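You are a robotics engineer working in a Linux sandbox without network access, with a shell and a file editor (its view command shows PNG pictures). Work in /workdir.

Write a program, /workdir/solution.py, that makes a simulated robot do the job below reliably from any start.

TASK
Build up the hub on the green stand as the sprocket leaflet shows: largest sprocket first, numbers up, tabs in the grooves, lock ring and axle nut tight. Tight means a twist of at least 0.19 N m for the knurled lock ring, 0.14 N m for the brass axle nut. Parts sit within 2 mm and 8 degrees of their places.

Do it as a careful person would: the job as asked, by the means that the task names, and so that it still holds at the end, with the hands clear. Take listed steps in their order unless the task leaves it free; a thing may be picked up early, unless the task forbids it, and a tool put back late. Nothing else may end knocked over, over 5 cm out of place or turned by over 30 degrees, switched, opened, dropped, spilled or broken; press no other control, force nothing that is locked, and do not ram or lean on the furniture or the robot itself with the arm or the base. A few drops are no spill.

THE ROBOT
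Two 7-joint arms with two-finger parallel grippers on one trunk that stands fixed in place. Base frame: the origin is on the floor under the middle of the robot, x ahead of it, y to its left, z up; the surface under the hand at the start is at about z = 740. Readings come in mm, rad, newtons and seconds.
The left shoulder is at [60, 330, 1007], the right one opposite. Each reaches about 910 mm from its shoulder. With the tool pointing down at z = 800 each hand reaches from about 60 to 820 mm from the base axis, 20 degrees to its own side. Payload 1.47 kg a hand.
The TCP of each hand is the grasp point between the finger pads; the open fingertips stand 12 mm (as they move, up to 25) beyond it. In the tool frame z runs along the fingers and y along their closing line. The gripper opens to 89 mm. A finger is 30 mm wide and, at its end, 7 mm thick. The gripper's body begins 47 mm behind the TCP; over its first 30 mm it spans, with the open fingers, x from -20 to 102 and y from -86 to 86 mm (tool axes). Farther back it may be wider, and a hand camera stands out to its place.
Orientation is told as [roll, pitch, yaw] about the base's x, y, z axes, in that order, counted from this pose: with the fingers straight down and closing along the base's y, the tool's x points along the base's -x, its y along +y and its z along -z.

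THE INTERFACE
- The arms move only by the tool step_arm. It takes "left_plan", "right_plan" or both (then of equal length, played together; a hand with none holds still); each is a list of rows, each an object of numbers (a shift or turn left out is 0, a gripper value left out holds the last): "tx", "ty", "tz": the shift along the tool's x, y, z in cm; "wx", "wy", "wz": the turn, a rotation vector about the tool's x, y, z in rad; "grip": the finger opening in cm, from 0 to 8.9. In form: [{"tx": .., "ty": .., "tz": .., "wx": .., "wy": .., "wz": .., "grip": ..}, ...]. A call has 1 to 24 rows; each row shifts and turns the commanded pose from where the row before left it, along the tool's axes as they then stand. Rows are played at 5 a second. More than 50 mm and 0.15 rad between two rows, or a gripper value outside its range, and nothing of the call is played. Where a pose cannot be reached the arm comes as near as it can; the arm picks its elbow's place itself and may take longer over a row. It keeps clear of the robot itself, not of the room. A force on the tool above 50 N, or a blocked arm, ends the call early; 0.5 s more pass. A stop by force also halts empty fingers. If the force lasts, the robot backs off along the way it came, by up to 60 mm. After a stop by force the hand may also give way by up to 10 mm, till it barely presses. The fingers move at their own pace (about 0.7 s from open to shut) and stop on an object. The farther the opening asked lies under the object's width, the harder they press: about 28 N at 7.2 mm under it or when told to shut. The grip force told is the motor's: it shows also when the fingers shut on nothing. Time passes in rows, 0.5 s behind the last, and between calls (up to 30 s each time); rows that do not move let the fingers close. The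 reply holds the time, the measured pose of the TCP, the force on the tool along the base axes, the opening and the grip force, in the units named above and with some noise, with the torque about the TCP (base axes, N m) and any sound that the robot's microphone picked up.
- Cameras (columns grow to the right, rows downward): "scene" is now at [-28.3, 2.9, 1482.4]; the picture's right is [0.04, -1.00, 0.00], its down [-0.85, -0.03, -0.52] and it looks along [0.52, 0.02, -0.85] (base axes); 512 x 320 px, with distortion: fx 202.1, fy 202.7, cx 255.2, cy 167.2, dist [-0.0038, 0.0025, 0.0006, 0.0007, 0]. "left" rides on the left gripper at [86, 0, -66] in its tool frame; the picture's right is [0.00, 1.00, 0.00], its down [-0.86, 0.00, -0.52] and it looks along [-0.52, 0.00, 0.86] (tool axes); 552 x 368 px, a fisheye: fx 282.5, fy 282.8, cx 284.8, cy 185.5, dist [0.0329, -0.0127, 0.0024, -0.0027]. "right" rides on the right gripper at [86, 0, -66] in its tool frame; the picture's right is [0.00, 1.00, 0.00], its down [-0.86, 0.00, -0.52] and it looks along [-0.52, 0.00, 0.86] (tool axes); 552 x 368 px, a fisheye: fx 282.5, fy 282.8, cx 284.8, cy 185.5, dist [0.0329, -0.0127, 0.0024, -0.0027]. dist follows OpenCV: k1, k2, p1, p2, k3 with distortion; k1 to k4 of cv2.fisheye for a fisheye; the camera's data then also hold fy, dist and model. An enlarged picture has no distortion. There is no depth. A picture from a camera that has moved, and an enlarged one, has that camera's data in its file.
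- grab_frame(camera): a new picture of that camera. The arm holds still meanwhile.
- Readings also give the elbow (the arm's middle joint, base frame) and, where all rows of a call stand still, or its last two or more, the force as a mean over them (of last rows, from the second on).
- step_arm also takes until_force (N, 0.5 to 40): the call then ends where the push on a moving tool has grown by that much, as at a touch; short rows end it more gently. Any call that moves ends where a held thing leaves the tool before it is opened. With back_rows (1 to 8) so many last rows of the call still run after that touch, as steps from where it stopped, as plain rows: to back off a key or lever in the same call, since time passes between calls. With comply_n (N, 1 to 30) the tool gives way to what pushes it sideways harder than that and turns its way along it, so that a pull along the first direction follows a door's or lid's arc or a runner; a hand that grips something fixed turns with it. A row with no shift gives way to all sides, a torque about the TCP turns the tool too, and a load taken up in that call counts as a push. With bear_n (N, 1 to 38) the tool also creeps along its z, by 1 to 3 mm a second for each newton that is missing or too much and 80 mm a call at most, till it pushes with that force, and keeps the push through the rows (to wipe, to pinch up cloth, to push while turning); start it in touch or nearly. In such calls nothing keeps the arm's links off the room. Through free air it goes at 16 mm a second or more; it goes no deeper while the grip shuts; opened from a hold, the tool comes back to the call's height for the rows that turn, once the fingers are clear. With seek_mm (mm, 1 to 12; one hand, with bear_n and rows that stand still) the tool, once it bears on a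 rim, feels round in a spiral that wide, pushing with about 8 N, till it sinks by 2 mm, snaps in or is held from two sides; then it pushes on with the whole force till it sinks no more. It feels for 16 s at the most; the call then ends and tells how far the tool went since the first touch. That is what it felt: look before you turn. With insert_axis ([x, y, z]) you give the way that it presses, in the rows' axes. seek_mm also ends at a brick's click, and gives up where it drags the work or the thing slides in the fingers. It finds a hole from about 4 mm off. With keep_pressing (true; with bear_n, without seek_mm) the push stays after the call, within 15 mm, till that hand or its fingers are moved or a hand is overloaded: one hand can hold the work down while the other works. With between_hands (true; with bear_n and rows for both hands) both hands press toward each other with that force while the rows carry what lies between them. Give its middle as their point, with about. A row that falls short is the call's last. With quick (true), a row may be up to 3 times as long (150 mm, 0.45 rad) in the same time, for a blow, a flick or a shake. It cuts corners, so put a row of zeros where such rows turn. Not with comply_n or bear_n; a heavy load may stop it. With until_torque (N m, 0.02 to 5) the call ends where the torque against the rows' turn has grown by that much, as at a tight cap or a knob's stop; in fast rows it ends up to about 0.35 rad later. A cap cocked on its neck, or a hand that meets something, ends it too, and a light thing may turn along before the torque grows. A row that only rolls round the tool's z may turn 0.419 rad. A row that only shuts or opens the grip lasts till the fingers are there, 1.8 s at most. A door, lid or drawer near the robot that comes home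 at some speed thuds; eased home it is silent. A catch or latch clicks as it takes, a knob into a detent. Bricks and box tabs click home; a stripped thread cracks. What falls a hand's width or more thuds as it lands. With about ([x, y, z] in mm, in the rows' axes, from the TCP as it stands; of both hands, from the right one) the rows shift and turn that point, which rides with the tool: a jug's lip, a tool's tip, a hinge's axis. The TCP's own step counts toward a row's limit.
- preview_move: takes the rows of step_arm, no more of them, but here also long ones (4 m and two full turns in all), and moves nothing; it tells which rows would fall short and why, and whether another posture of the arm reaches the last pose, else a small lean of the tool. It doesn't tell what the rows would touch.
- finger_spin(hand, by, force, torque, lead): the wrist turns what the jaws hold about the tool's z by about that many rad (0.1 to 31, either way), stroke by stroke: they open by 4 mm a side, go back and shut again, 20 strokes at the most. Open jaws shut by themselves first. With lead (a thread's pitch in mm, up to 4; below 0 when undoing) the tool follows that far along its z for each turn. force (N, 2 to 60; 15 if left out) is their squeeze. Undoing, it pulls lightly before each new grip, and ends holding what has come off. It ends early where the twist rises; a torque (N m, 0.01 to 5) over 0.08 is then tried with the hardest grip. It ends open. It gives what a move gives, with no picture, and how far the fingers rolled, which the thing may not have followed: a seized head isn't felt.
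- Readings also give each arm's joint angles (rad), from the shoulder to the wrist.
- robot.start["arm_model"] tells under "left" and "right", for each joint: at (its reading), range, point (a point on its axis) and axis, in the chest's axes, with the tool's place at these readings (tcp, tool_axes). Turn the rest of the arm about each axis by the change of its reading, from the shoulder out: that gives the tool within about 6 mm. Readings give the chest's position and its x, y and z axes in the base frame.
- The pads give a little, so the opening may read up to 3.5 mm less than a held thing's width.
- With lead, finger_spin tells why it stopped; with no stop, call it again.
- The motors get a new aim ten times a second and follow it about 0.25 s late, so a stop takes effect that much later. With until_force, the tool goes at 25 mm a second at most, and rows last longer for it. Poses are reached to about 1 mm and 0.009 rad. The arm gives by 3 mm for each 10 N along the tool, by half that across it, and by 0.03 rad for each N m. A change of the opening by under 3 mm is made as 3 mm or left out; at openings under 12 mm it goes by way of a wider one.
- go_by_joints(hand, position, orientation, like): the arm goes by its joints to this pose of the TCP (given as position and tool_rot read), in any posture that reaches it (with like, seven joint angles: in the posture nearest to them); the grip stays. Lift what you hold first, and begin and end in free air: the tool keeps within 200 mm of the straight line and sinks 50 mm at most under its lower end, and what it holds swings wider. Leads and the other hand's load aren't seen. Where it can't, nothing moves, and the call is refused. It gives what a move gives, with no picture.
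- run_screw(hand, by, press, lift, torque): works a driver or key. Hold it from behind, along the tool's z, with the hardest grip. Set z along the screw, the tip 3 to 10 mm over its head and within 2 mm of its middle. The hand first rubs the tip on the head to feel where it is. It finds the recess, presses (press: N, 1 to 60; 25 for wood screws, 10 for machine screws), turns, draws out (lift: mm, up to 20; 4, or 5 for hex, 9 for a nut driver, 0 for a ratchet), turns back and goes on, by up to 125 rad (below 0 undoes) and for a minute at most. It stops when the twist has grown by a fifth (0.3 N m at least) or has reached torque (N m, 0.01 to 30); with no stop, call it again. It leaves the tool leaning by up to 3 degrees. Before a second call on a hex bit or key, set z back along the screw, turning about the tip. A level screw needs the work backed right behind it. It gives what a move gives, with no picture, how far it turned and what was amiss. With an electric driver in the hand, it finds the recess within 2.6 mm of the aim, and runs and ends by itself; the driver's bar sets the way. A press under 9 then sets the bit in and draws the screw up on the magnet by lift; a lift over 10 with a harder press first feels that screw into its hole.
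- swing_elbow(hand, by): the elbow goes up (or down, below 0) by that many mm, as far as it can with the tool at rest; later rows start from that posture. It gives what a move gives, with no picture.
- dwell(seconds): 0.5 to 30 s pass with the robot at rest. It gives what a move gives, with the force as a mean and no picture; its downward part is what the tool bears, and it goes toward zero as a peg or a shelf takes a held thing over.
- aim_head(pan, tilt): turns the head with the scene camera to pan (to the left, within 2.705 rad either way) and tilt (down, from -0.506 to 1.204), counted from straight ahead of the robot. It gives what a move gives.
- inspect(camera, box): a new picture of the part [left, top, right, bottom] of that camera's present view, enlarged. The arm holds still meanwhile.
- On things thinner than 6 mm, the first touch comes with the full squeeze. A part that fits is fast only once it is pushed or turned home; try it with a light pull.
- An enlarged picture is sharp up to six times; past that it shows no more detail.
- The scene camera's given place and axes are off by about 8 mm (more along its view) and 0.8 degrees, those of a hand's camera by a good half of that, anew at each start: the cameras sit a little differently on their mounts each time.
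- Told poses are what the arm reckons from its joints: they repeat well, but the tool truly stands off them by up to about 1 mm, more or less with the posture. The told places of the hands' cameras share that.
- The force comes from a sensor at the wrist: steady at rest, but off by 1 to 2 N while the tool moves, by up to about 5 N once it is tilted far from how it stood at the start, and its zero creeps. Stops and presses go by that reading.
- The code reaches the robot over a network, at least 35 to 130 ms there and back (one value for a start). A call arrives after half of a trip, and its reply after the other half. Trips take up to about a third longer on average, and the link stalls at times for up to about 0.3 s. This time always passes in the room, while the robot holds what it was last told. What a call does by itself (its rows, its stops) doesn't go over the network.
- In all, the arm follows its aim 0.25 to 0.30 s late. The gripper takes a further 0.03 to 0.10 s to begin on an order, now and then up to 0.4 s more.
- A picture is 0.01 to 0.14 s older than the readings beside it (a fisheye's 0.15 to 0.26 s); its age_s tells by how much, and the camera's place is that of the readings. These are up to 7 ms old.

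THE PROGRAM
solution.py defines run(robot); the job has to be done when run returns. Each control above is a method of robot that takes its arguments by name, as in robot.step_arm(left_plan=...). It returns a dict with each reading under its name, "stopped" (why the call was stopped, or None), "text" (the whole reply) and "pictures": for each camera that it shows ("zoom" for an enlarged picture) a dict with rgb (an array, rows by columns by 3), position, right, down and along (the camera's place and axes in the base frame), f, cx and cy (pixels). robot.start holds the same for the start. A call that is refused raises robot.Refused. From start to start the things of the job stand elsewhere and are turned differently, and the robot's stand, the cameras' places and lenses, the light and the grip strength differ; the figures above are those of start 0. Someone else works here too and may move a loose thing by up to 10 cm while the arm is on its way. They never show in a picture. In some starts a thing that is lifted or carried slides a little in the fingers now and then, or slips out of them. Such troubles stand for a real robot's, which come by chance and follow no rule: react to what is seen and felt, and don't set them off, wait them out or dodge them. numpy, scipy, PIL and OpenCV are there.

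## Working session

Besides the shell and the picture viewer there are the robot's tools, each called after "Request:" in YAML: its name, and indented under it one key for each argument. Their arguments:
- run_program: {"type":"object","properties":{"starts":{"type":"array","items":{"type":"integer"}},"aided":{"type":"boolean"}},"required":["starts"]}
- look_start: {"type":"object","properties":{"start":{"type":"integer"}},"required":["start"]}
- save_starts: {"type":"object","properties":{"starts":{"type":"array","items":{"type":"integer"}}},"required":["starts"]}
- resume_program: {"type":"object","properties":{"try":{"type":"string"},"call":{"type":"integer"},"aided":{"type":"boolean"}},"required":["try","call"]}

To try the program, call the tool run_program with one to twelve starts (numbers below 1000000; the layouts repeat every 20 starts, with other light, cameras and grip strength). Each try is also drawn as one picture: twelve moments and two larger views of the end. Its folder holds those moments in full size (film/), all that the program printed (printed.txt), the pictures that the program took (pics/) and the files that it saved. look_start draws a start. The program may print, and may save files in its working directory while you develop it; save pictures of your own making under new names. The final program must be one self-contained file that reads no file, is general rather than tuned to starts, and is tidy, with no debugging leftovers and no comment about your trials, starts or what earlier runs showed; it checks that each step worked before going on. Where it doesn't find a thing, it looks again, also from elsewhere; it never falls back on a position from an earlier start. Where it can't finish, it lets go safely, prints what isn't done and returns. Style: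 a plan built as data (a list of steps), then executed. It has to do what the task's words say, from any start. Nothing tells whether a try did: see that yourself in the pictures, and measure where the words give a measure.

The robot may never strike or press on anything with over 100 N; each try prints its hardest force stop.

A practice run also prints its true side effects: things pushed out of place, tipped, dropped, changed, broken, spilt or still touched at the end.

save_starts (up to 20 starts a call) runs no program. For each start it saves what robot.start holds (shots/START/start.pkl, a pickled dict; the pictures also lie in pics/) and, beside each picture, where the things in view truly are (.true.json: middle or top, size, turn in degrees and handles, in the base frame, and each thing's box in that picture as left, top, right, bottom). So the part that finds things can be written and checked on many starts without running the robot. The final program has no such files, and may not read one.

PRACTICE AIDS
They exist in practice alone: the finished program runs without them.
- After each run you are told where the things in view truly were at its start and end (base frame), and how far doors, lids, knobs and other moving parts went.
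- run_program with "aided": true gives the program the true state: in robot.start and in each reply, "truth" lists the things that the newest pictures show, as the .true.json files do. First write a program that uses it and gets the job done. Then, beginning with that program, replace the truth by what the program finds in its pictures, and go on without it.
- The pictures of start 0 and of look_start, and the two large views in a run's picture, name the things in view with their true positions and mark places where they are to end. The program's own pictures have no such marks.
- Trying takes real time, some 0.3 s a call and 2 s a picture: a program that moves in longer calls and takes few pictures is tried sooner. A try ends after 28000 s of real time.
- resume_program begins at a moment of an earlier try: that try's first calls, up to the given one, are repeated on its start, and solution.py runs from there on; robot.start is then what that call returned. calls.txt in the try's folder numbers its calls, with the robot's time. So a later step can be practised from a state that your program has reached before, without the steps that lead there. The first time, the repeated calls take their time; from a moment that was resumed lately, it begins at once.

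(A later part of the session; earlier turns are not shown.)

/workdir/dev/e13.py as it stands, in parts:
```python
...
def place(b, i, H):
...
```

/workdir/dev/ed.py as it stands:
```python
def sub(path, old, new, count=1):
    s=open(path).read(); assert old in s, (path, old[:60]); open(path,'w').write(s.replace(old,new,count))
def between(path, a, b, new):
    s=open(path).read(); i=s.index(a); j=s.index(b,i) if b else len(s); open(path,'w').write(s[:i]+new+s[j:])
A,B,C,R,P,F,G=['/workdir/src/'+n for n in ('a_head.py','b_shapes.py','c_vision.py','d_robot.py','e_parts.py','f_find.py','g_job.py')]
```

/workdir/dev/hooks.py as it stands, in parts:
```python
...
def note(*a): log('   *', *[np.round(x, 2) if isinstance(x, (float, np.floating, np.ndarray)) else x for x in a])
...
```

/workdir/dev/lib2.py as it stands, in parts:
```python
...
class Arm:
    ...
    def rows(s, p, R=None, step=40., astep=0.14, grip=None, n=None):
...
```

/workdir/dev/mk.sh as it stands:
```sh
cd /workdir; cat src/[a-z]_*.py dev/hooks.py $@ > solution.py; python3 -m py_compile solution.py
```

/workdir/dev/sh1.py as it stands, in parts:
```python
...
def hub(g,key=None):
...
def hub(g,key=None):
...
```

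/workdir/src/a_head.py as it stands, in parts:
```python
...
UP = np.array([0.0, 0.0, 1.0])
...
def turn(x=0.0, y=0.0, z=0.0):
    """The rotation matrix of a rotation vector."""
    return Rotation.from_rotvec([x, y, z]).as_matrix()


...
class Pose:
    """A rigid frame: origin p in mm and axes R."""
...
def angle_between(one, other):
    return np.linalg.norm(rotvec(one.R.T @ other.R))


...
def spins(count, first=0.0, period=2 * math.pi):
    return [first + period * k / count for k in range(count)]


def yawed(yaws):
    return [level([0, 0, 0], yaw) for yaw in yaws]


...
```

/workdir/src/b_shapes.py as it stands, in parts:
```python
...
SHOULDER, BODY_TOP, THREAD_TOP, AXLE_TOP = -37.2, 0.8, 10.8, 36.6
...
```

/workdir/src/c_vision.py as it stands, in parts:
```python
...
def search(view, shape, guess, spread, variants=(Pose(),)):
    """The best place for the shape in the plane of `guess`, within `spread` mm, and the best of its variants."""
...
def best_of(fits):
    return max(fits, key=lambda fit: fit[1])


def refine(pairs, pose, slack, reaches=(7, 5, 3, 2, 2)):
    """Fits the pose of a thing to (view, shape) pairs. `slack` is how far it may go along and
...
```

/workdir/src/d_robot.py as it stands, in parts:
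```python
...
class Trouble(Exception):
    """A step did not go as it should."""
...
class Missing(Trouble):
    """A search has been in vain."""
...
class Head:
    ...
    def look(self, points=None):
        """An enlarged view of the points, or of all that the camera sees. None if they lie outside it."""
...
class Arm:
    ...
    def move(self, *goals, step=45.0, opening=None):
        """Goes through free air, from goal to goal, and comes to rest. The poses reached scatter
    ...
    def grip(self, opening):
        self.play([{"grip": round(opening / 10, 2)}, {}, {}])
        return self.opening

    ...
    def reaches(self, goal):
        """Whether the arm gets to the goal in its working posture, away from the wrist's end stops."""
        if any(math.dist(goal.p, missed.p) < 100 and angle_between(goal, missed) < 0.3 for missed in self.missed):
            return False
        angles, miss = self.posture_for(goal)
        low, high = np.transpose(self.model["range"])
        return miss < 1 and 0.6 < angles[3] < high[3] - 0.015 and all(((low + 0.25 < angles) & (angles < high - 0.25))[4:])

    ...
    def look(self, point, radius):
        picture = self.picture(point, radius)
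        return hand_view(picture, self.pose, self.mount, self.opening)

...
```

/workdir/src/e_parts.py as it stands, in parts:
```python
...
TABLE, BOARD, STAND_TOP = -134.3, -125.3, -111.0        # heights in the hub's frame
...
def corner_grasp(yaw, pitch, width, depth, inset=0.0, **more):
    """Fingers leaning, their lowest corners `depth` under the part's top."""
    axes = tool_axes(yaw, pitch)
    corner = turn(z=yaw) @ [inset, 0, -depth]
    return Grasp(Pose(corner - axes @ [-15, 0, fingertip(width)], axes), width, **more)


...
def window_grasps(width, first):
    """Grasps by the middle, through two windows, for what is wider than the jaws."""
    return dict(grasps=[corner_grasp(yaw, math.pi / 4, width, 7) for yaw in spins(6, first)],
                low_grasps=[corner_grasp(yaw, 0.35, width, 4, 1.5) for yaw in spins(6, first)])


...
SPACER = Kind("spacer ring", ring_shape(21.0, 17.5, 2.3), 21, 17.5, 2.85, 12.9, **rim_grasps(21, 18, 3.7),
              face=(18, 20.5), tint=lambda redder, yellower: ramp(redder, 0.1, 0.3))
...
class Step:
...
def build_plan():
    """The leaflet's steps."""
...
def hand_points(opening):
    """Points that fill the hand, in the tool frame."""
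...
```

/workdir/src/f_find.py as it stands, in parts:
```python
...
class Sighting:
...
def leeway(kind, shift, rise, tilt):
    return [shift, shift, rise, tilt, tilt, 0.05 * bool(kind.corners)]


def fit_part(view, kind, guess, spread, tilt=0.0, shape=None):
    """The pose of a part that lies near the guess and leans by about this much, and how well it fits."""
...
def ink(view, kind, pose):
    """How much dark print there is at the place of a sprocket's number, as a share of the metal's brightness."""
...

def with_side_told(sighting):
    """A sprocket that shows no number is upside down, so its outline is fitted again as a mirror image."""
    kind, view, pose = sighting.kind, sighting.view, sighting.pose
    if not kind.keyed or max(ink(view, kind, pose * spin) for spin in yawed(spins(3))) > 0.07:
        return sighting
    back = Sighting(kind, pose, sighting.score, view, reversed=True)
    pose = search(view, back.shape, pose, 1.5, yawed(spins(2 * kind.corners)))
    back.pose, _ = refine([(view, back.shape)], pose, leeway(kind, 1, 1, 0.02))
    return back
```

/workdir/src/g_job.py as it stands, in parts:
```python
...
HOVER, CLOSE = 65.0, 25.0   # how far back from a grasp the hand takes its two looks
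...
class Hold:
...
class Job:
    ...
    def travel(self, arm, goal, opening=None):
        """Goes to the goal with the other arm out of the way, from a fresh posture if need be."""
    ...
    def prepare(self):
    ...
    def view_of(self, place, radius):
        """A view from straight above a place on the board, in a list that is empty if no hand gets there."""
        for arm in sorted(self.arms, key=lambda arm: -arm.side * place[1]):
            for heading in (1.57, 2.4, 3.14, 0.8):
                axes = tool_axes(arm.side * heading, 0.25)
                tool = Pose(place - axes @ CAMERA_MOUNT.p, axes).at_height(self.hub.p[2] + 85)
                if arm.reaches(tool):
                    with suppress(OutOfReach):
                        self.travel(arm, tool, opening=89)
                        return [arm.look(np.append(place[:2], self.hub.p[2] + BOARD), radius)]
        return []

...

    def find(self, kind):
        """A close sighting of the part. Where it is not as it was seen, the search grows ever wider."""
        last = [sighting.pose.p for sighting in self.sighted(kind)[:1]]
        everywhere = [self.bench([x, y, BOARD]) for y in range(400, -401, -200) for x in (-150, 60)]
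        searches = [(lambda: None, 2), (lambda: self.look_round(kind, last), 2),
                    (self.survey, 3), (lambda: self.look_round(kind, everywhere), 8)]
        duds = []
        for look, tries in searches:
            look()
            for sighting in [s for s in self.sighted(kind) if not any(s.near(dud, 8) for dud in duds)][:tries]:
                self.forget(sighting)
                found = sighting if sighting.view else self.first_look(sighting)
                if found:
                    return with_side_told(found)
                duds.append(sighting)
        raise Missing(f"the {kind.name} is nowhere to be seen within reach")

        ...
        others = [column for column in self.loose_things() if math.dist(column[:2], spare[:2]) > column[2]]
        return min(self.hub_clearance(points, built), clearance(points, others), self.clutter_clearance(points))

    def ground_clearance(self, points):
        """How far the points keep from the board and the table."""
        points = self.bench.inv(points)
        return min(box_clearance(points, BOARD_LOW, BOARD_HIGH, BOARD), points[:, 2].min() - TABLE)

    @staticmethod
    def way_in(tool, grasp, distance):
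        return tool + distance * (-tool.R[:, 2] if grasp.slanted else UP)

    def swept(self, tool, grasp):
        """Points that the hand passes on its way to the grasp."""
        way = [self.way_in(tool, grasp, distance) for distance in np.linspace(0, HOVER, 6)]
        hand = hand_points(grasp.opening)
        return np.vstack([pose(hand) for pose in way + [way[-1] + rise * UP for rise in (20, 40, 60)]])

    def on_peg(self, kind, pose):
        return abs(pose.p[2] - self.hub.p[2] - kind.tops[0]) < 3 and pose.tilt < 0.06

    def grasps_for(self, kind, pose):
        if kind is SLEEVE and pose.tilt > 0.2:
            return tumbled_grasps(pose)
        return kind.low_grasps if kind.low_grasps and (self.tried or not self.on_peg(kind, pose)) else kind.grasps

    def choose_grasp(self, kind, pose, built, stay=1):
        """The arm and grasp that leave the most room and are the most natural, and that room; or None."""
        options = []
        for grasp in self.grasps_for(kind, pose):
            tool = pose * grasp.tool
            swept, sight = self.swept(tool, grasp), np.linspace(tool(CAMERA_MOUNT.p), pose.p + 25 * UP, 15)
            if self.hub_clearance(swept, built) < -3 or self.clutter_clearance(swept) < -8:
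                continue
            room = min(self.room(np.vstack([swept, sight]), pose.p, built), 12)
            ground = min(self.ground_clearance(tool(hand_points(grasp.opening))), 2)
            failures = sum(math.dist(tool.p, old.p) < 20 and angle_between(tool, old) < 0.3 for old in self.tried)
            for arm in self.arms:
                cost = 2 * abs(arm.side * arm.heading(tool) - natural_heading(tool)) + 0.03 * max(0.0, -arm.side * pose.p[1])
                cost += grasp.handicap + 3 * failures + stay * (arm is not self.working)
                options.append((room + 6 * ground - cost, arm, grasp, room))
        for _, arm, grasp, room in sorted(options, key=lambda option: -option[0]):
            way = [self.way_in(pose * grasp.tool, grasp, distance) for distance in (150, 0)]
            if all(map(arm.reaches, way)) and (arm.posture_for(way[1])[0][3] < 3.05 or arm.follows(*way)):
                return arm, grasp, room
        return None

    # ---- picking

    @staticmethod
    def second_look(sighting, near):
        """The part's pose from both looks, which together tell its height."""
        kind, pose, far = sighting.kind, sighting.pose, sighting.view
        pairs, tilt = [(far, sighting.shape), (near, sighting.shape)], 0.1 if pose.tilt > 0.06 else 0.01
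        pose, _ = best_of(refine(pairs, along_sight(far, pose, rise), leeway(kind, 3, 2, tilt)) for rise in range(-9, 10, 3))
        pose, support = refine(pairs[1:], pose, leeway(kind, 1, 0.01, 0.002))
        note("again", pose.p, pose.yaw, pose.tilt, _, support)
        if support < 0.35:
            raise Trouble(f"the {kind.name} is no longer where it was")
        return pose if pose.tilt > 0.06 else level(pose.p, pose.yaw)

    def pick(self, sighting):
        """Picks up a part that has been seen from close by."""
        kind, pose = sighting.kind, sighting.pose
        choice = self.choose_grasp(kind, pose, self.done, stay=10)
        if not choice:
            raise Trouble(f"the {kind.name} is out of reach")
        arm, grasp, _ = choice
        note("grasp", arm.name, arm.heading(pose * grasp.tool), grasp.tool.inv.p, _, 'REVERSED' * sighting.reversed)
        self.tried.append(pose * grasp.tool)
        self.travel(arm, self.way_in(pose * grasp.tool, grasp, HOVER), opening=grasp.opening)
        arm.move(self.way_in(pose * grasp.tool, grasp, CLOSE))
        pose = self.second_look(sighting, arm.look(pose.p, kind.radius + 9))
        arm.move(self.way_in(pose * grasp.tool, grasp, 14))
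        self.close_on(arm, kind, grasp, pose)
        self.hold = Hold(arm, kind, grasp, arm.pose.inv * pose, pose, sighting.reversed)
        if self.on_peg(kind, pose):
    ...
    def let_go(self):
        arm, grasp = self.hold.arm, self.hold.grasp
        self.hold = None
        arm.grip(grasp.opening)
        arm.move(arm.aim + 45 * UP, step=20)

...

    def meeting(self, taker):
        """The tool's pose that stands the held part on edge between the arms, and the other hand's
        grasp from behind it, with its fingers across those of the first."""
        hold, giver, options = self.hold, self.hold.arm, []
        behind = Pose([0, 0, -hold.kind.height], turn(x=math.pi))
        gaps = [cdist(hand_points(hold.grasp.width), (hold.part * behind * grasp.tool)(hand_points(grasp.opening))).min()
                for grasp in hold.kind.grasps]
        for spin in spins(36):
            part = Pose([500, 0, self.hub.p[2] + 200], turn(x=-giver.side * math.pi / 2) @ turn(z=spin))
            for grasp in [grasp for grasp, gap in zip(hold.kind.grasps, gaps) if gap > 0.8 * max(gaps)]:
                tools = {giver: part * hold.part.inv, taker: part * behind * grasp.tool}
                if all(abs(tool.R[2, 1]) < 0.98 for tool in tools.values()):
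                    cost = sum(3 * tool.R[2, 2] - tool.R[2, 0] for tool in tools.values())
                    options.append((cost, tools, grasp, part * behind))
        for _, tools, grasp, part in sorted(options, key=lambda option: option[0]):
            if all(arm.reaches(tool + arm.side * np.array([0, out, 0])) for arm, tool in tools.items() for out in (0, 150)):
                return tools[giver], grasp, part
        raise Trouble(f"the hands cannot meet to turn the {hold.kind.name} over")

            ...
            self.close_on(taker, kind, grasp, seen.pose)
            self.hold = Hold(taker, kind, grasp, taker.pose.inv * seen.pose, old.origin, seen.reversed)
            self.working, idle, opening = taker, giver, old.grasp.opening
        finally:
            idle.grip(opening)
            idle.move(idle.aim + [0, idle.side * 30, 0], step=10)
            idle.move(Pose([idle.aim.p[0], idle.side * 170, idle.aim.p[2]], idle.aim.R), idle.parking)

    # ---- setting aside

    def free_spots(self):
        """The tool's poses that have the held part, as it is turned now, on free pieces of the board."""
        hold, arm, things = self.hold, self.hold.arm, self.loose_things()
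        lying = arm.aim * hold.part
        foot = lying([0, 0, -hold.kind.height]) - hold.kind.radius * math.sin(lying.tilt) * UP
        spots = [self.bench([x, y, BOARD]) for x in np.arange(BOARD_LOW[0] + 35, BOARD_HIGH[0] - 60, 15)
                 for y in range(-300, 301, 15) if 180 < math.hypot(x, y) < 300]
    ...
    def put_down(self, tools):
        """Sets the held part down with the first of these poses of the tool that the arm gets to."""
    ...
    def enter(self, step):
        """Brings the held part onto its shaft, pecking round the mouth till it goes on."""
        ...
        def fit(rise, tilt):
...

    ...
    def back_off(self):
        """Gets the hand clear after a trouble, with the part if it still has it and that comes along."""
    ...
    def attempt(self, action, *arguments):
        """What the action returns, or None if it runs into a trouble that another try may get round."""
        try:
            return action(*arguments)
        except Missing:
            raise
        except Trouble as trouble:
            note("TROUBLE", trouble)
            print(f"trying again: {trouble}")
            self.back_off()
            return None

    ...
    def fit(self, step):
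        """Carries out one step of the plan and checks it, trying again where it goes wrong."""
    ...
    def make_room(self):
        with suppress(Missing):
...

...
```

Request:
run_program:
  starts: [0,1,5,7,9]
  aided: true

```text
start 0: the program crashed; ended at 360 s after 213 calls; force stops 0; side effects: cs is still touched; picture: runs/038_start0/film.png
truly, at the start (base frame, mm): spoke guard middle [518.0, 270.0, 762.0], turned -90.0 degrees; twenty-eight-tooth sprocket middle [522.0, 120.0, 762.0], turned -90.0 degrees; spacer ring middle [302.0, 181.0, 760.0], turned -90.0 degrees; twenty-four-tooth sprocket middle [525.0, -340.0, 762.0], turned -90.0 degrees; spacer ring middle [308.0, 111.0, 760.0], turned -90.0 degrees; twenty-one-tooth sprocket middle [360.0, 265.0, 762.0], turned -90.0 degrees; spacer ring middle [308.0, 41.0, 760.0], turned -90.0 degrees; nineteen-tooth sprocket middle [535.0, -210.0, 762.0], turned -90.0 degrees; spacer ring middle [308.0, -123.0, 760.0], turned -90.0 degrees; seventeen-tooth sprocket middle [395.0, 139.0, 762.0], turned -90.0 degrees; spacer ring middle [315.0, -191.0, 760.0], turned -90.0 degrees; fifteen-tooth sprocket middle [435.0, -191.0, 762.0], turned -90.0 degrees; spacer ring middle [318.0, -259.0, 760.0], turned -90.0 degrees; thirteen-tooth sprocket middle [312.0, -41.0, 762.0], turned -90.0 degrees; spacer ring middle [330.0, -327.0, 760.0], turned -90.0 degrees; twelve-tooth sprocket middle [418.0, -286.0, 762.0], turned -90.0 degrees
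truly, at the end (base frame, mm): spoke guard middle [518.0, 270.0, 762.0], turned -90.0 degrees; twenty-eight-tooth sprocket middle [435.0, -40.0, 838.0], turned -90.0 degrees; spacer ring middle [302.0, 181.0, 760.0], turned -90.0 degrees; twenty-four-tooth sprocket middle [525.0, -340.0, 762.0], turned -90.0 degrees; spacer ring middle [308.0, 111.0, 760.0], turned -90.0 degrees; twenty-one-tooth sprocket middle [435.0, -40.0, 840.0], turned 30.0 degrees; spacer ring middle [308.0, 41.0, 760.0], turned -90.0 degrees; nineteen-tooth sprocket middle [535.0, -210.0, 762.0], turned -90.0 degrees; spacer ring middle [308.0, -123.0, 760.0], turned -90.0 degrees; seventeen-tooth sprocket middle [395.0, 139.0, 762.0], turned -90.0 degrees; spacer ring middle [315.0, -191.0, 760.0], turned -90.0 degrees; fifteen-tooth sprocket middle [435.0, -191.0, 762.0], turned -90.0 degrees; spacer ring middle [318.0, -259.0, 760.0], turned -90.0 degrees; thirteen-tooth sprocket middle [312.0, -41.0, 762.0], turned -90.0 degrees; spacer ring middle [330.0, -327.0, 760.0], turned -90.0 degrees; twelve-tooth sprocket middle [468.0, -35.0, 1051.0], turned -4.0 degrees
trying again: the right arm did not get there: it fell short
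trying again: go_by_joints was refused: it found no way there; nothing moved
trying again: go_by_joints was refused: it found no way there; nothing moved
trying again: go_by_joints was refused: it found no way there; nothing moved
trying again: go_by_joints was refused: it found no way there; nothing moved
trying again: go_by_joints was refused: it found no way there; nothing moved
trying again: go_by_joints was refused: it found no way there; nothing moved
trying again: go_by_joints was refused: it found no way there; nothing moved
trying again: go_by_joints was refused: it found no way there; nothing moved
trying again: go_by_joints was refused: it found no way there; nothing moved
Traceback (most recent call last):
  File "solution.py", line 1781, in run
    finish(job)
    ~~~~~~^^^^^
  File "solution.py", line 1762, in finish
    job.fit(job.plan[job.done]); job.done += 1
    ~~~~~~~^^^^^^^^^^^^^^^^^^^^
  File "solution.py", line 1673, in fit
    raise Trouble(f"the {step.kind.name} did not get home")
<run_path>.Trouble: the 12-tooth sprocket did not get home

start 1: the program crashed; ended at 389 s after 218 calls; force stops 0; side effects: cs is still touched; picture: runs/038_start1/film.png
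truly, at the start (base frame, mm): spoke guard middle [468.0, 370.0, 762.0], turned -90.0 degrees; twenty-eight-tooth sprocket middle [472.0, 220.0, 762.0], turned -90.0 degrees; spacer ring middle [252.0, 281.0, 760.0], turned -90.0 degrees; twenty-four-tooth sprocket middle [475.0, -240.0, 762.0], turned -90.0 degrees; spacer ring middle [258.0, 211.0, 760.0], turned -90.0 degrees; twenty-one-tooth sprocket middle [310.0, 365.0, 762.0], turned -90.0 degrees; spacer ring middle [258.0, 141.0, 760.0], turned -90.0 degrees; nineteen-tooth sprocket middle [485.0, -110.0, 762.0], turned -90.0 degrees; spacer ring middle [258.0, -23.0, 760.0], turned -90.0 degrees; seventeen-tooth sprocket middle [345.0, 239.0, 762.0], turned -90.0 degrees; spacer ring middle [265.0, -91.0, 760.0], turned -90.0 degrees; fifteen-tooth sprocket middle [385.0, -91.0, 762.0], turned -90.0 degrees; spacer ring middle [268.0, -159.0, 760.0], turned -90.0 degrees; thirteen-tooth sprocket middle [262.0, 59.0, 762.0], turned -90.0 degrees; spacer ring middle [280.0, -227.0, 760.0], turned -90.0 degrees; twelve-tooth sprocket middle [368.0, -186.0, 762.0], turned -90.0 degrees
truly, at the end (base frame, mm): spoke guard middle [468.0, 370.0, 762.0], turned -90.0 degrees; twenty-eight-tooth sprocket middle [472.0, 220.0, 762.0], turned -90.0 degrees; spacer ring middle [252.0, 281.0, 760.0], turned -90.0 degrees; twenty-four-tooth sprocket middle [385.0, 60.0, 838.0], turned 150.0 degrees; spacer ring middle [258.0, 211.0, 760.0], turned -90.0 degrees; twenty-one-tooth sprocket middle [310.0, 365.0, 762.0], turned -90.0 degrees; spacer ring middle [258.0, 141.0, 760.0], turned -90.0 degrees; nineteen-tooth sprocket middle [485.0, -110.0, 762.0], turned -90.0 degrees; spacer ring middle [258.0, -23.0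, 760.0], turned -90.0 degrees; seventeen-tooth sprocket middle [372.0, 27.0, 1091.0], turned -98.0 degrees; spacer ring middle [265.0, -91.0, 760.0], turned -90.0 degrees; fifteen-tooth sprocket middle [385.0, -91.0, 762.0], turned -90.0 degrees; spacer ring middle [268.0, -159.0, 760.0], turned -90.0 degrees; thirteen-tooth sprocket middle [262.0, 59.0, 762.0], turned -90.0 degrees; spacer ring middle [280.0, -227.0, 760.0], turned -90.0 degrees; twelve-tooth sprocket middle [368.0, -186.0, 762.0], turned -90.0 degrees
trying again: the number of the 24-tooth sprocket is not seen
trying again: the number of the 24-tooth sprocket is not seen
trying again: the left arm did not get there: it fell short
trying again: go_by_joints was refused: it found no way there; nothing moved
trying again: go_by_joints was refused: it found no way there; nothing moved
trying again: go_by_joints was refused: it found no way there; nothing moved
trying again: go_by_joints was refused: it found no way there; nothing moved
trying again: go_by_joints was refused: it found no way there; nothing moved
trying again: go_by_joints was refused: it found no way there; nothing moved
trying again: go_by_joints was refused: it found no way there; nothing moved
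trying again: go_by_joints was refused: it found no way there; nothing moved
trying again: go_by_joints was refused: it found no way there; nothing moved
Traceback (most recent call last):
  File "solution.py", line 1781, in run
    finish(job)
    ~~~~~~^^^^^
  File "solution.py", line 1762, in finish
    job.fit(job.plan[job.done]); job.done += 1
    ~~~~~~~^^^^^^^^^^^^^^^^^^^^
  File "solution.py", line 1673, in fit
    raise Trouble(f"the {step.kind.name} did not get home")
<run_path>.Trouble: the 17-tooth sprocket did not get home

start 5: the program ran to its end; ended at 444 s after 290 calls; force stops 0; side effects: none; picture: runs/038_start5/film.png
truly, at the start (base frame, mm): spoke guard middle [518.0, 220.0, 762.0], turned -90.0 degrees; twenty-eight-tooth sprocket middle [522.0, 70.0, 762.0], turned -90.0 degrees; spacer ring middle [302.0, 131.0, 760.0], turned -90.0 degrees; twenty-four-tooth sprocket middle [525.0, -390.0, 762.0], turned -90.0 degrees; spacer ring middle [308.0, 61.0, 760.0], turned -90.0 degrees; twenty-one-tooth sprocket middle [360.0, 215.0, 762.0], turned -90.0 degrees; spacer ring middle [308.0, -9.0, 760.0], turned -90.0 degrees; nineteen-tooth sprocket middle [535.0, -260.0, 762.0], turned -90.0 degrees; spacer ring middle [308.0, -173.0, 760.0], turned -90.0 degrees; seventeen-tooth sprocket middle [395.0, 89.0, 762.0], turned -90.0 degrees; spacer ring middle [315.0, -241.0, 760.0], turned -90.0 degrees; fifteen-tooth sprocket middle [435.0, -241.0, 762.0], turned -90.0 degrees; spacer ring middle [318.0, -309.0, 760.0], turned -90.0 degrees; thirteen-tooth sprocket middle [312.0, -91.0, 762.0], turned -90.0 degrees; spacer ring middle [330.0, -377.0, 760.0], turned -90.0 degrees; twelve-tooth sprocket middle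 [418.0, -336.0, 762.0], turned -90.0 degrees
truly, at the end (base frame, mm): spoke guard middle [518.0, 220.0, 762.0], turned -90.0 degrees; twenty-eight-tooth sprocket middle [522.0, 70.0, 762.0], turned -90.0 degrees; spacer ring middle [302.0, 131.0, 760.0], turned -90.0 degrees; twenty-four-tooth sprocket middle [422.0, -416.0, 764.0], turned -142.0 degrees; spacer ring middle [308.0, 61.0, 760.0], turned -90.0 degrees; twenty-one-tooth sprocket middle [360.0, 215.0, 762.0], turned -90.0 degrees; spacer ring middle [308.0, -9.0, 760.0], turned -90.0 degrees; nineteen-tooth sprocket middle [535.0, -260.0, 762.0], turned -90.0 degrees; spacer ring middle [308.0, -173.0, 760.0], turned -90.0 degrees; seventeen-tooth sprocket middle [395.0, 89.0, 762.0], turned -90.0 degrees; spacer ring middle [315.0, -241.0, 760.0], turned -90.0 degrees; fifteen-tooth sprocket middle [435.0, -241.0, 762.0], turned -90.0 degrees; spacer ring middle [318.0, -309.0, 760.0], turned -90.0 degrees; thirteen-tooth sprocket middle [312.0, -91.0, 762.0], turned -90.0 degrees; spacer ring middle [330.0, -377.0, 760.0], turned -90.0 degrees; twelve-tooth sprocket middle [418.0, -336.0, 762.0], turned -90.0 degrees

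start 7: the program ran to its end; ended at 535 s after 331 calls; force stops 0; side effects: none; picture: runs/038_start7/film.png
truly, at the start (base frame, mm): spoke guard middle [518.0, 320.0, 762.0], turned -90.0 degrees; twenty-eight-tooth sprocket middle [522.0, 170.0, 762.0], turned -90.0 degrees; spacer ring middle [302.0, 231.0, 760.0], turned -90.0 degrees; twenty-four-tooth sprocket middle [525.0, -290.0, 762.0], turned -90.0 degrees; spacer ring middle [308.0, 161.0, 760.0], turned -90.0 degrees; twenty-one-tooth sprocket middle [360.0, 315.0, 762.0], turned -90.0 degrees; spacer ring middle [308.0, 91.0, 760.0], turned -90.0 degrees; nineteen-tooth sprocket middle [535.0, -160.0, 762.0], turned -90.0 degrees; spacer ring middle [308.0, -73.0, 760.0], turned -90.0 degrees; seventeen-tooth sprocket middle [395.0, 189.0, 762.0], turned -90.0 degrees; spacer ring middle [315.0, -141.0, 760.0], turned -90.0 degrees; fifteen-tooth sprocket middle [435.0, -141.0, 762.0], turned -90.0 degrees; spacer ring middle [318.0, -209.0, 760.0], turned -90.0 degrees; thirteen-tooth sprocket middle [312.0, 9.0, 762.0], turned -90.0 degrees; spacer ring middle [330.0, -277.0, 760.0], turned -90.0 degrees; twelve-tooth sprocket middle [418.0, -236.0, 762.0], turned -90.0 degrees
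truly, at the end (base frame, mm): spoke guard middle [518.0, 320.0, 762.0], turned -90.0 degrees; twenty-eight-tooth sprocket middle [445.0, -321.0, 762.0], turned -81.0 degrees; spacer ring middle [302.0, 231.0, 760.0], turned -90.0 degrees; twenty-four-tooth sprocket middle [435.0, 10.0, 838.0], turned -90.0 degrees; spacer ring middle [308.0, 161.0, 760.0], turned -90.0 degrees; twenty-one-tooth sprocket middle [360.0, 315.0, 762.0], turned -90.0 degrees; spacer ring middle [308.0, 91.0, 760.0], turned -90.0 degrees; nineteen-tooth sprocket middle [535.0, -160.0, 762.0], turned -90.0 degrees; spacer ring middle [308.0, -73.0, 760.0], turned -90.0 degrees; seventeen-tooth sprocket middle [395.0, 189.0, 762.0], turned -90.0 degrees; spacer ring middle [315.0, -141.0, 760.0], turned -90.0 degrees; fifteen-tooth sprocket middle [435.0, -141.0, 762.0], turned -90.0 degrees; spacer ring middle [318.0, -209.0, 760.0], turned -90.0 degrees; thirteen-tooth sprocket middle [312.0, 9.0, 762.0], turned -90.0 degrees; spacer ring middle [330.0, -277.0, 760.0], turned -90.0 degrees; twelve-tooth sprocket middle [417.0, -236.0, 762.0], turned -83.0 degrees

start 9: the program ran to its end; ended at 582 s after 324 calls; force stops 0; side effects: none; picture: runs/038_start9/film.png
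truly, at the start (base frame, mm): spoke guard middle [468.0, 320.0, 762.0], turned -90.0 degrees; twenty-eight-tooth sprocket middle [472.0, 170.0, 762.0], turned -90.0 degrees; spacer ring middle [252.0, 231.0, 760.0], turned -90.0 degrees; twenty-four-tooth sprocket middle [475.0, -290.0, 762.0], turned -90.0 degrees; spacer ring middle [258.0, 161.0, 760.0], turned -90.0 degrees; twenty-one-tooth sprocket middle [310.0, 315.0, 762.0], turned -90.0 degrees; spacer ring middle [258.0, 91.0, 760.0], turned -90.0 degrees; nineteen-tooth sprocket middle [485.0, -160.0, 762.0], turned -90.0 degrees; spacer ring middle [258.0, -73.0, 760.0], turned -90.0 degrees; seventeen-tooth sprocket middle [345.0, 189.0, 762.0], turned -90.0 degrees; spacer ring middle [265.0, -141.0, 760.0], turned -90.0 degrees; fifteen-tooth sprocket middle [385.0, -141.0, 762.0], turned -90.0 degrees; spacer ring middle [268.0, -209.0, 760.0], turned -90.0 degrees; thirteen-tooth sprocket middle [262.0, 9.0, 762.0], turned -90.0 degrees; spacer ring middle [280.0, -277.0, 760.0], turned -90.0 degrees; twelve-tooth sprocket middle [368.0, -236.0, 762.0], turned -90.0 degrees
truly, at the end (base frame, mm): spoke guard middle [385.0, -310.0, 765.0], turned -89.0 degrees; twenty-eight-tooth sprocket middle [472.0, 170.0, 762.0], turned -90.0 degrees; spacer ring middle [252.0, 231.0, 760.0], turned -90.0 degrees; twenty-four-tooth sprocket middle [385.0, 10.0, 838.0], turned -90.0 degrees; spacer ring middle [258.0, 161.0, 760.0], turned -90.0 degrees; twenty-one-tooth sprocket middle [310.0, 315.0, 762.0], turned -90.0 degrees; spacer ring middle [258.0, 91.0, 760.0], turned -90.0 degrees; nineteen-tooth sprocket middle [485.0, -160.0, 762.0], turned -90.0 degrees; spacer ring middle [258.0, -73.0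, 760.0], turned -90.0 degrees; seventeen-tooth sprocket middle [345.0, 189.0, 762.0], turned -90.0 degrees; spacer ring middle [265.0, -141.0, 760.0], turned -90.0 degrees; fifteen-tooth sprocket middle [385.0, -141.0, 762.0], turned -90.0 degrees; spacer ring middle [268.0, -209.0, 760.0], turned -90.0 degrees; thirteen-tooth sprocket middle [262.0, 9.0, 762.0], turned -90.0 degrees; spacer ring middle [280.0, -277.0, 760.0], turned -90.0 degrees; twelve-tooth sprocket middle [367.0, -236.0, 762.0], turned -89.0 degrees
```

```bash
cd /workdir && for s in 0 1; do grep -E '\*|PREVIEW' runs/038_start$s/log.txt | grep -E '=====|meet|behind|closed|TROUBLE|UNFOLD|seat|held|PREVIEW' | cut -c1-230 | sed -E 's/  +/ /g' | head -32; echo; done; grep -B7 -A3 -m1 'TROUBLE the right arm did' runs/038_start0/log.txt | cut -c1-250;  grep -B5 -A3 -m1 'TROUBLE the left arm did' runs/038_start1/log.txt | cut -c1-250; grep -h EXP runs/038_start*/log.txt | cut -c9-110 | sed -E 's/  +/ /g' | awk 'NR%13<7'
```

```text
 * ===== 0 28-tooth sprocket
 * closed -0.21 -0.6 [-0.3 -0.4 0.5]
 * meet [ 0.85 -0.25 -0.3 2.29 0.95 0.47 1.15] [ 0.5 0.26 -0.3 1.61 0.94 1.6 1.86]
 * behind [-0.13 0.24 -0.39] [ 0. 0. -0.01] 0.87 True
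 * closed 0.22 -0.6 [-3.3 -0.4 0.8]
 * meet [ 0.85 -0.26 -0.3 2.29 0.94 0.46 1.15] [ 0.5 0.26 -0.3 1.61 0.95 1.6 1.86]
 * behind [-0.44 -1.64 -1.14] [-0.02 0.01 -0. ] 0.83 False
 * closed -0.19 -0.6 [-1.4 0.7 0.1]
 * held [ 0.14 -0.27 -0.25] [ 0.2 -0.06 -0.35] 0.82
 * seat 28-tooth sprocket [-0.04 0.39 -0.71] 0.46 -0.05 0.82
 * ===== 1 21-tooth sprocket
 * closed 0.07 0.05 [0.3 0.4 0.5]
 * meet [ 0.48 0.11 -0.3 2.19 1.72 1.45 -2.73] [ 0.48 0.1 -0.3 2.19 1.71 1.46 -1.16]
 * behind [-1.13 0.57 0.2 ] [-0.01 -0.01 2.09] 0.83 True
 * closed 0.37 0.05 [-1.7 1.2 -0.9]
 * meet [ 0.48 0.11 -0.3 2.19 1.72 1.45 -1.16] [ 0.48 0.11 -0.3 2.19 1.71 1.46 -2.73]
 * behind [-0.92 -0.19 -0.58] [-0. -0. 0.] 0.83 False
 * closed 0.24 0.05 [1.8 1.4 0.7]
 * held [-0.24 -0.12 0.52] [ 0.11 -0.01 -0.07] 0.87
 * seat 21-tooth sprocket [ 0.45 -0.39 -0.38] 0.24 0.15 0.74
 * ===== 2 12-tooth sprocket
 * closed -0.55 0.34 [-0.6 0.2 2.8]
 * meet [ 0.46 0.1 -0.3 2.2 1.7 1.47 -1.25] [ 0.45 0.1 -0.3 2.2 1.7 1.47 -2.65]
 * behind [ 0.64 -1.29 0.11] [ 0.01 -0. 0.01] 0.85 True
 * closed -0.15 0.34 [2.2 0.8 0.7]
 * meet [ 0.46 0.1 -0.3 2.19 1.69 1.47 -1.24] [ 0.45 0.1 -0.3 2.2 1.7 1.47 -2.65]
 * behind [-0.23 -0.04 1.04] [-0.01 0. 0. ] 0.88 False
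 * closed -0.79 0.34 [-0.6 0.4 -0.7]
 * TROUBLE the right arm did not get there: it fell short
# 178 PREVIEW right hand would fall short: row 4, 5, 6, 7 (row 4: joint 3, 5, 7 at its end (1 is at the shoulder); short by 11.0 mm and 0.384 rad; another posture of the arm reaches the last pose)
 * UNFOLD right [450.65 -66.3 940.38] -1.05 [-2.07 -0.95 2.51 0.64 3.08 -1.66 -1.78]
 * TROUBLE go_by_joints was refused: it found no way there; nothing moved

 * ===== 0 24-tooth sprocket
 * closed 0.78 -0.5 [-0.5 0.1 0.5]
 * meet [ 0.85 -0.26 -0.3 2.29 0.95 0.46 1.14] [ 0.5 0.26 -0.3 1.61 0.95 1.6 1.86]
 * behind [ 0.14 0.73 -0.38] [ 0. 0.01 -0.01] 0.87 True
 * closed 0.06 -0.5 [0.9 0.6 0.4]
 * meet [ 0.51 0.26 -0.3 1.61 0.94 1.6 1.86] [ 0.85 -0.26 -0.3 2.29 0.95 0.46 1.14]
 * behind [-0.76 0.26 -0.66] [-0. 0.01 0. ] 0.83 True
 * closed -0.01 -0.5 [-2.1 -0.8 0.2]
 * TROUBLE the number of the 24-tooth sprocket is not seen
 * meet [ 0.51 0.26 -0.3 1.61 0.95 1.6 1.86] [ 0.85 -0.26 -0.3 2.29 0.95 0.47 1.14]
 * behind [-0.03 -0.66 -0.43] [ 0.02 0. -0. ] 0.86 True
 * closed -0.33 -0.5 [ 1.7 0.9 -0.2]
 * TROUBLE the number of the 24-tooth sprocket is not seen
 * meet [ 0.51 0.26 -0.3 1.61 0.95 1.6 1.86] [ 0.85 -0.26 -0.3 2.29 0.95 0.46 1.14]
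 * behind [ 0.44 -0.63 -0.75] [ 0.01 -0. 0. ] 0.83 False
 * closed 0.15 -0.5 [-0.6 -0.9 -0.1]
 * held [ 0.2 -0.47 0.09] [ 0.09 0.32 -0.09] 0.85
 * seat 24-tooth sprocket [ 0.19 0.57 -0.72] 0.83 0.1 0.82
 * ===== 1 17-tooth sprocket
 * closed 0.42 0.3 [ 0.2 -0.1 -0.3]
 * meet [ 0.47 0.1 -0.3 2.19 1.7 1.46 -2.64] [ 0.47 0.1 -0.3 2.19 1.71 1.46 -1.25]
 * behind [-0.7 -0.32 1.17] [ 0. -0.01 0. ] 0.87 True
 * closed -0.21 0.3 [-0.6 -0.1 0.4]
 * closed 0.29 0.3 [-0.8 -0.4 0.8]
 * meet [ 0.51 0.04 -0.3 2.32 1.94 1.38 -1.36] [ 0.47 0.1 -0.3 2.19 1.71 1.46 -2.65]
 * behind [ 0.38 1.12 -0.4 ] [-0.03 -0. 0.01] 0.87 False
 * closed -0.51 0.3 [4. 0.9 0.9]
 * TROUBLE the left arm did not get there: it fell short
# 183 PREVIEW left hand would fall short: row 3, 4, 5 (row 3: joint 3, 5 at its end (1 is at the shoulder); short by 18.0 mm and 0.471 rad; another posture of the arm reaches the last pose)
 * UNFOLD left [364.86 95.1 935.76] 2.1 [-2.21 -0.41 3.01 1.42 3.08 -1.34 -1.41]
 * TROUBLE go_by_joints was refused: it found no way there; nothing moved
# 187 PREVIEW left hand would fall short: row 3, 4, 5 (row 3: joint 3, 5 at its end (1 is at the shoulder); short by 23.0 mm and 0.471 rad; another posture of the arm reaches the last pose)

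#170 t=328.8 step r n=3  p[500.7, -20.3, 1075.4] r[1.595, 1.223, 0.025] F[-0.6, 0.4, -0.7] T[0.14, 0.02, -0.19] w=53.1 gf=23.1 q7=-2.651  
   * closed -0.79 0.34 [-0.6  0.4 -0.7]
#171 t=330.1 step l n=3  p[500.3, 18.5, 1074.4] r[1.567, 0.524, 3.136] F[0.1, 0.1, 0.6] T[0.1, 0.01, -0.03] w=58.4 gf=0.0 q7=-1.248  
#172 t=331.7 step l n=5  p[499.9, 47.9, 1074.6] r[1.567, 0.524, 3.136] F[-0.2, 0.0, 0.6] T[0.1, 0.01, 0.01] w=58.4 gf=0.1 q7=-1.248  
#173 t=336.1 step l n=19  p[279.8, 479.9, 1020.9] r[0.0, -0.003, 1.573] F[-0.1, 0.1, 0.1] T[-0.02, -0.01, 0.0] w=58.4 gf=0.0 q7=-1.845  
#175 t=341.5 step r n=24  p[469.5, -15.8, 1026.5] r[0.164, 0.604, 2.658] F[0.8, 0.2, -0.2] T[-0.05, 0.07, -0.03] w=53.1 gf=22.6 q7=-1.915  
#176 t=342.5 step r n=20  p[467.2, -16.8, 1022.7] r[0.14, 0.551, 2.487] F[0.6, -0.3, 0.1] T[0.01, 0.06, 0.0] w=53.1 gf=22.4 q7=-1.784  
   * TROUBLE the right arm did not get there: it fell short
#177 t=343.6 step r n=1 {'until_force': 12} p[466.2, -17.5, 1027.1] r[0.131, 0.546, 2.484] F[0.8, 0.0, -0.1] T[-0.03, 0.09, -0.04] w=53.1 gf=22.6 q7=-1.785  
# 178 PREVIEW right hand would fall short: row 4, 5, 6, 7 (row 4: joint 3, 5, 7 at its end (1 is at the shoulder); short by 11.0 mm and 0.384 rad; another posture of the arm reaches the last pose)
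   * UNFOLD right [450.65 -66.3  940.38] -1.05 [-2.07 -0.95  2.51  0.64  3.08 -1.66 -1.78]
#176 t=358.6 step r n=3  p[510.2, -16.5, 1079.5] r[-1.688, 0.511, 2.897] F[-0.8, -0.4, 0.7] T[-0.04, -0.03, -0.18] w=78.8 gf=0.0 q7=-1.475  
#177 t=360.1 step r n=5  p[509.4, -46.9, 1079.5] r[-1.688, 0.511, 2.897] F[-1.0, -0.1, 0.8] T[-0.05, -0.02, -0.22] w=78.8 gf=0.0 q7=-1.407  
#178 t=364.7 step r n=20  p[279.7, -479.6, 1020.1] r[-0.002, 0.0, -1.576] F[-0.8, -0.4, 0.4] T[0.06, -0.1, 0.0] w=78.8 gf=0.0 q7=-1.48  
#180 t=370.1 step l n=24  p[396.0, 21.7, 1010.1] r[-0.082, 0.353, -2.784] F[0.1, -0.5, -0.9] T[0.1, -0.03, 0.02] w=72.8 gf=27.3 q7=-1.953  
#181 t=371.9 step l n=12  p[369.8, 25.5, 995.0] r[-0.007, 0.112, -2.239] F[0.1, -0.2, -0.4] T[0.03, 0.01, 0.01] w=72.8 gf=27.5 q7=-1.41  
   * TROUBLE the left arm did not get there: it fell short
#182 t=372.7 step l n=1 {'until_force': 12} p[370.2, 25.5, 999.5] r[-0.007, 0.112, -2.239] F[-0.3, -0.1, -0.5] T[0.01, -0.05, 0.0] w=72.8 gf=27.1 q7=-1.412  
# 183 PREVIEW left hand would fall short: row 3, 4, 5 (row 3: joint 3, 5 at its end (1 is at the shoulder); short by 18.0 mm and 0.471 rad; another posture of the arm reaches the last pose)
   * UNFOLD left [364.86  95.1  935.76] 2.1 [-2.21 -0.41  3.01  1.42  3.08 -1.34 -1.41]
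 24 0.22 3 [ 0.27 -2.73 0.7 -0.5 1.62 3.8 26.7 -7.8 0.2 ] 10.16 0.25 0.2 stopped in row 4 (ri
 24 0.3 1.5 [ 0.28 -3.09 0.2 -0.5 1.15 2.5 27.1 -0.5 27.2 ] 9.42 0.27 0.86 None
 24 0.3 3 [ 0.28 -3.54 0.1 -0.5 0.77 3. 27.6 -0.5 27.6 ] 10.41 0.27 0.86 None
 24 0.38 0 [ 0.28 -3.01 0.1 -0.5 0.61 2.6 26.9 -0.5 27.5 ] 10.35 0.27 0.87 None
 24 0.38 2 [ 0.27 -2.81 0.3 -0.5 0.54 0.4 27.4 -0.5 27.6 ] 10.32 0.27 0.87 None
 24 0.55 0 [ 0.27 -2.97 0.9 -0.5 0.14 1.2 26.4 -0.5 27.6 ] 11.44 0.27 0.9 None
 24 0.78 0 [ 0.29 -3.85 0.1 -0.5 0.31 0.3 27.5 -0.5 27.4 ] 11.14 0.28 0.84 None
 28 0.22 3 [ 0.24 -2.11 -0.2 -0.6 1.12 2.3 24.8 -7.9 0. ] 8.54 0.25 0.31 stopped in row 3 (ri
 28 0.3 1.5 [ 0.22 -2.62 -0.3 -0.6 0.95 2.4 27.1 -0.6 27.1 ] 9.37 0.23 0.9 None
 28 0.3 3 [ 0.23 -2.77 0. -0.6 0.62 2.3 27.7 -0.6 27.4 ] 9.76 0.22 0.88 None
 28 0.38 0 [ 0.23 -3.17 0.3 -0.6 1.02 2.7 27.4 -0.6 27. ] 9.64 0.22 0.87 None
 28 0.38 2 [ 0.22 -2.22 0.1 -0.6 0.43 -0.1 27.2 -0.6 27.8 ] 11.2 0.22 0.87 None
 28 0.55 0 [ 0.22 -2.66 -0.4 -0.6 0.35 -0.2 27.6 -0.6 27.5 ] 11.16 0.22 0.88 None
 28 0.78 0 [ 0.21 -3.58 -0.2 -0.6 -0.43 0. 27.7 -0.6 27.8 ] 11.68 0.19 0.78 None
 6 0.22 3 [ 0.23 -2.11 0.4 0.4 0.85 3. 25.2 0.4 25.1 ] 9.08 0.23 0.87 None
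 6 0.3 1.5 [ 0.23 -1.99 0.2 0.4 0.58 0. 25.4 0.4 25.3 ] 10.7 0.23 0.87 None
 6 0.3 3 [ 0.23 -2.06 0.1 0.4 0.22 0.1 25.7 0.4 25.4 ] 11.68 0.23 0.86 None
 6 0.38 0 [ 0.23 -2.11 -0.1 0.4 0.68 0.2 26. 0.4 25.7 ] 10.7 0.23 0.87 None
 6 0.38 2 [ 0.23 -2.51 0.1 0.4 -0.05 0.1 25.8 0.4 26. ] 12.39 0.24 0.87 None
 6 0.55 0 [ 0.23 -2.65 -0.4 0.4 0.22 -0.2 25.6 0.4 24.9 ] 10.88 0.23 0.85 None
 6 0.78 0 [ 0.24 -2.28 -1.1 0.4 0.37 -0.6 25.8 0.4 25.9 ] 10.94 0.24 0.83 None
```

```bash
cd /workdir && cat > /tmp/e.py <<'EOF'
exec(open('/workdir/dev/ed.py').read())
sub(P,"corner_grasp(yaw, 0.35, width, 4, 1.5)","corner_grasp(yaw, 0.38, width, 4, 1)")
between(F,'def with_side_told',None,'''def shows_number(view, kind, guess):
    pose, _ = refine([(view, kind.shape)], search(view, kind.shape, guess, 4), leeway(kind, 2, 2, 0.02))
    return max(ink(view, kind, pose * spin) for spin in yawed(spins(3))) > 0.07


def upside_down(sighting):
    """The sighting of a sprocket that shows no number, with its outline fitted as a mirror image."""
    kind, view = sighting.kind, sighting.view
    back = Sighting(kind, sighting.pose, sighting.score, view, reversed=True)
    start = search(view, back.shape, back.pose, 1.5, yawed(spins(2 * kind.corners)))
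    back.pose, _ = refine([(view, back.shape)], start, leeway(kind, 1, 1, 0.02))
    return back
''')
sub(G,"return with_side_told(found)","return self.with_side_told(found)")
sub(G,"    def find(self, kind):",'''    def with_side_told(self, sighting):
        """Looks for a sprocket's number, from straight above if the close view does not show it."""
        kind, pose = sighting.kind, sighting.pose
        if not kind.keyed or shows_number(sighting.view, kind, pose):
            return sighting
        views = self.view_of(pose.p, kind.radius + 15)
        return sighting if any(shows_number(view, kind, pose) for view in views) else upside_down(sighting)

    def find(self, kind):''')
sub(G,"[arm.look(np.append(place[:2], self.hub.p[2] + BOARD), radius)]","[arm.look(np.append(place[:2], self.hub.p[2] + BOARD + 8), radius)]")
between(G,"    def meeting(self, taker):","    # ---- setting aside",'''    @staticmethod
    def way_out(arm, tool):
        """From the meeting of the hands: straight back, then with the fingers turned down."""
        back = tool + [0, arm.side * 150, 0]
        axis = np.cross(tool.R[:, 2], -UP)
        return [back, Pose(back.p, turn(*axis / np.linalg.norm(axis) * math.acos(-tool.R[2, 2])) @ tool.R)]

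    def meeting(self, taker):
        """The tool's pose that stands the held part on edge between the arms, and the other hand's
        grasp from behind it, with its fingers across those of the first."""
        hold, giver, options = self.hold, self.hold.arm, []
        behind = Pose([0, 0, -hold.kind.height], turn(x=math.pi))
        gaps = [cdist(hand_points(hold.grasp.width), (hold.part * behind * grasp.tool)(hand_points(grasp.opening))).min()
                for grasp in hold.kind.grasps]
        for spin in spins(36):
            part = Pose([500, 0, self.hub.p[2] + 200], turn(x=-giver.side * math.pi / 2) @ turn(z=spin))
            for grasp in [grasp for grasp, gap in zip(hold.kind.grasps, gaps) if gap > 0.8 * max(gaps)]:
                tools = {giver: part * hold.part.inv, taker: part * behind * grasp.tool}
                if all(abs(tool.R[2, 1]) < 0.98 for tool in tools.values()):
                    cost = sum(3 * tool.R[2, 2] - tool.R[2, 0] for tool in tools.values())
                    options.append((cost, tools, grasp, part * behind))
        for _, tools, grasp, part in sorted(options, key=lambda option: option[0]):
            if all(arm.reaches(goal) for arm, tool in tools.items() for goal in [tool] + self.way_out(arm, tool)):
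                return tools[giver], grasp, part
        raise Trouble(f"the hands cannot meet to turn the {hold.kind.name} over")

    def take_over(self, taker, grasp, pose):
        """Closes the other hand on the held part, which it expects at this pose, and gives its hold."""
        kind, out = self.hold.kind, pose.R[:, 2]
        taker.move(*self.way_out(taker, pose * grasp.tool)[::-1], pose * grasp.tool + 100 * out, opening=89)
        view = taker.look(pose.p, kind.radius + 20)
        seen = Sighting(kind, *best_of(fit_part(view, kind, pose, 8, tilt) for tilt in (0, 0.15)), view)
        seen = seen if shows_number(view, kind, seen.pose) else upside_down(seen)
        grasp = min(kind.grasps, key=lambda other: angle_between(seen.pose * other.tool, taker.aim))
        taker.move(seen.pose * grasp.tool + CLOSE * out, opening=grasp.opening)
        pairs = [(view, seen.shape), (taker.look(pose.p, kind.radius + 9), seen.shape)]
        pose, support = refine(pairs, seen.pose, leeway(kind, 2, 2, 0.02))
        note("behind", (seen.pose.inv * pose).p, seen.score, support, seen.reversed)
        if support < 0.4:
            raise Trouble(f"the {kind.name} is not seen in the other hand")
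        taker.move(pose * grasp.tool + 14 * out)
        self.close_on(taker, kind, grasp, pose)
        return Hold(taker, kind, grasp, taker.pose.inv * pose, self.hold.origin, seen.reversed)

    def turn_over(self):
        """Passes the part to the other hand, which takes it from its other side."""
        giver, taker = sorted(self.arms, key=lambda arm: arm is not self.hold.arm)
        tool, grasp, pose = self.meeting(taker)
        back, down = self.way_out(giver, tool)
        self.travel(giver, down)
        giver.move(back, tool, step=30)
        idle, opening = taker, grasp.opening
        try:
            opening, self.hold = self.hold.grasp.opening, self.take_over(taker, grasp, pose)
            self.working, idle = taker, giver
        finally:
            idle.grip(opening)
            idle.move(*self.way_out(idle, idle.aim), idle.parking, step=20)
            self.working.move(*self.way_out(self.working, self.working.aim), step=30)

''')
EOF
python3 /tmp/e.py; cat > dev/t10.py <<'EOF'

def rebuild(job):
    height = SHOULDER
    for k, step in enumerate(job.plan):
        if step.mouth == BODY_TOP:
            job.plan[k] = Step(step.kind, BODY_TOP, height); height += step.kind.height

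def run(robot):
    rng = np.random.default_rng(int(robot.start["pictures"]["scene"]["rgb"].sum()) + SEED)
    job = Job(robot, build_plan()); job.prepare(); job.make_room()
    state = dict(rows=None, want=False)
    play, close_on = Arm.play, Job.close_on
    def closed(arm, kind, grasp, pose):
        close_on(arm, kind, grasp, pose)
        if state['want']: state.update(want=False, rows=float(rng.uniform(25, 330)))
    Job.close_on = staticmethod(closed)
    def slipping(self, rows, **stops):
        if state['rows'] is not None and job.hold and not stops:
            for k, row in enumerate(rows):
                state['rows'] -= 10 * math.hypot(row.get('tx', 0), row.get('ty', 0), row.get('tz', 0))
                if state['rows'] < 0 or (k == len(rows) - 1 and len(rows) > 8):
                    state['rows'] = None; w = job.hold.grasp.width
                    cut = [dict(r) for r in rows[:k + 3]]; cut[k]['grip'] = round(min(89, w + 6) / 10, 2)
                    play(self, cut + [{}]); play(self, [{'grip': round((w - 8) / 10, 2)}, {}])
                    note('DROP', job.hold.kind.name, self.pose.p - job.hold.origin.p)
                    return 'the held thing left the tool'
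        return play(self, rows, **stops)
    Arm.play = slipping
    whole = True
    while job.done < len(job.plan):
        step = job.plan[job.done]
        note("=====", job.done, step.kind.name); state.update(want=step.kind is not SPACER or rng.random() < 0.5, rows=None)
        if step.torque and not whole:
            def no_screw(self, step):
                self.enter(step); self.back_off(); self.put_down(self.free_spots()); raise Missing('fine')
            Job.screw_on = no_screw
        try:
            job.fit(step); job.done += 1
        except Trouble as e:
            note('GIVING UP', e); print('FAILED', step.kind.name, e); whole = False
            if job.hold: job.attempt(job.put_back)
            if job.hold: job.let_go()
            job.plan.pop(job.done); rebuild(job)
        pending = [step.kind for step in job.plan[job.done:]]
        job.sightings = [s for s in job.sightings if s.kind in pending]
    job.attempt(job.park)
SEED = 0
EOF
sed -i 's/            print(f"trying again: {trouble}")/            print(f"trying again: {trouble}")/' src/g_job.py
cat >> dev/hooks.py <<'EOF'
def print(*a):
    if not str(a[0]).startswith('trying again'): builtins.print(*a)
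EOF
sh dev/mk.sh dev/t10.py
```

```text
(no output)
```

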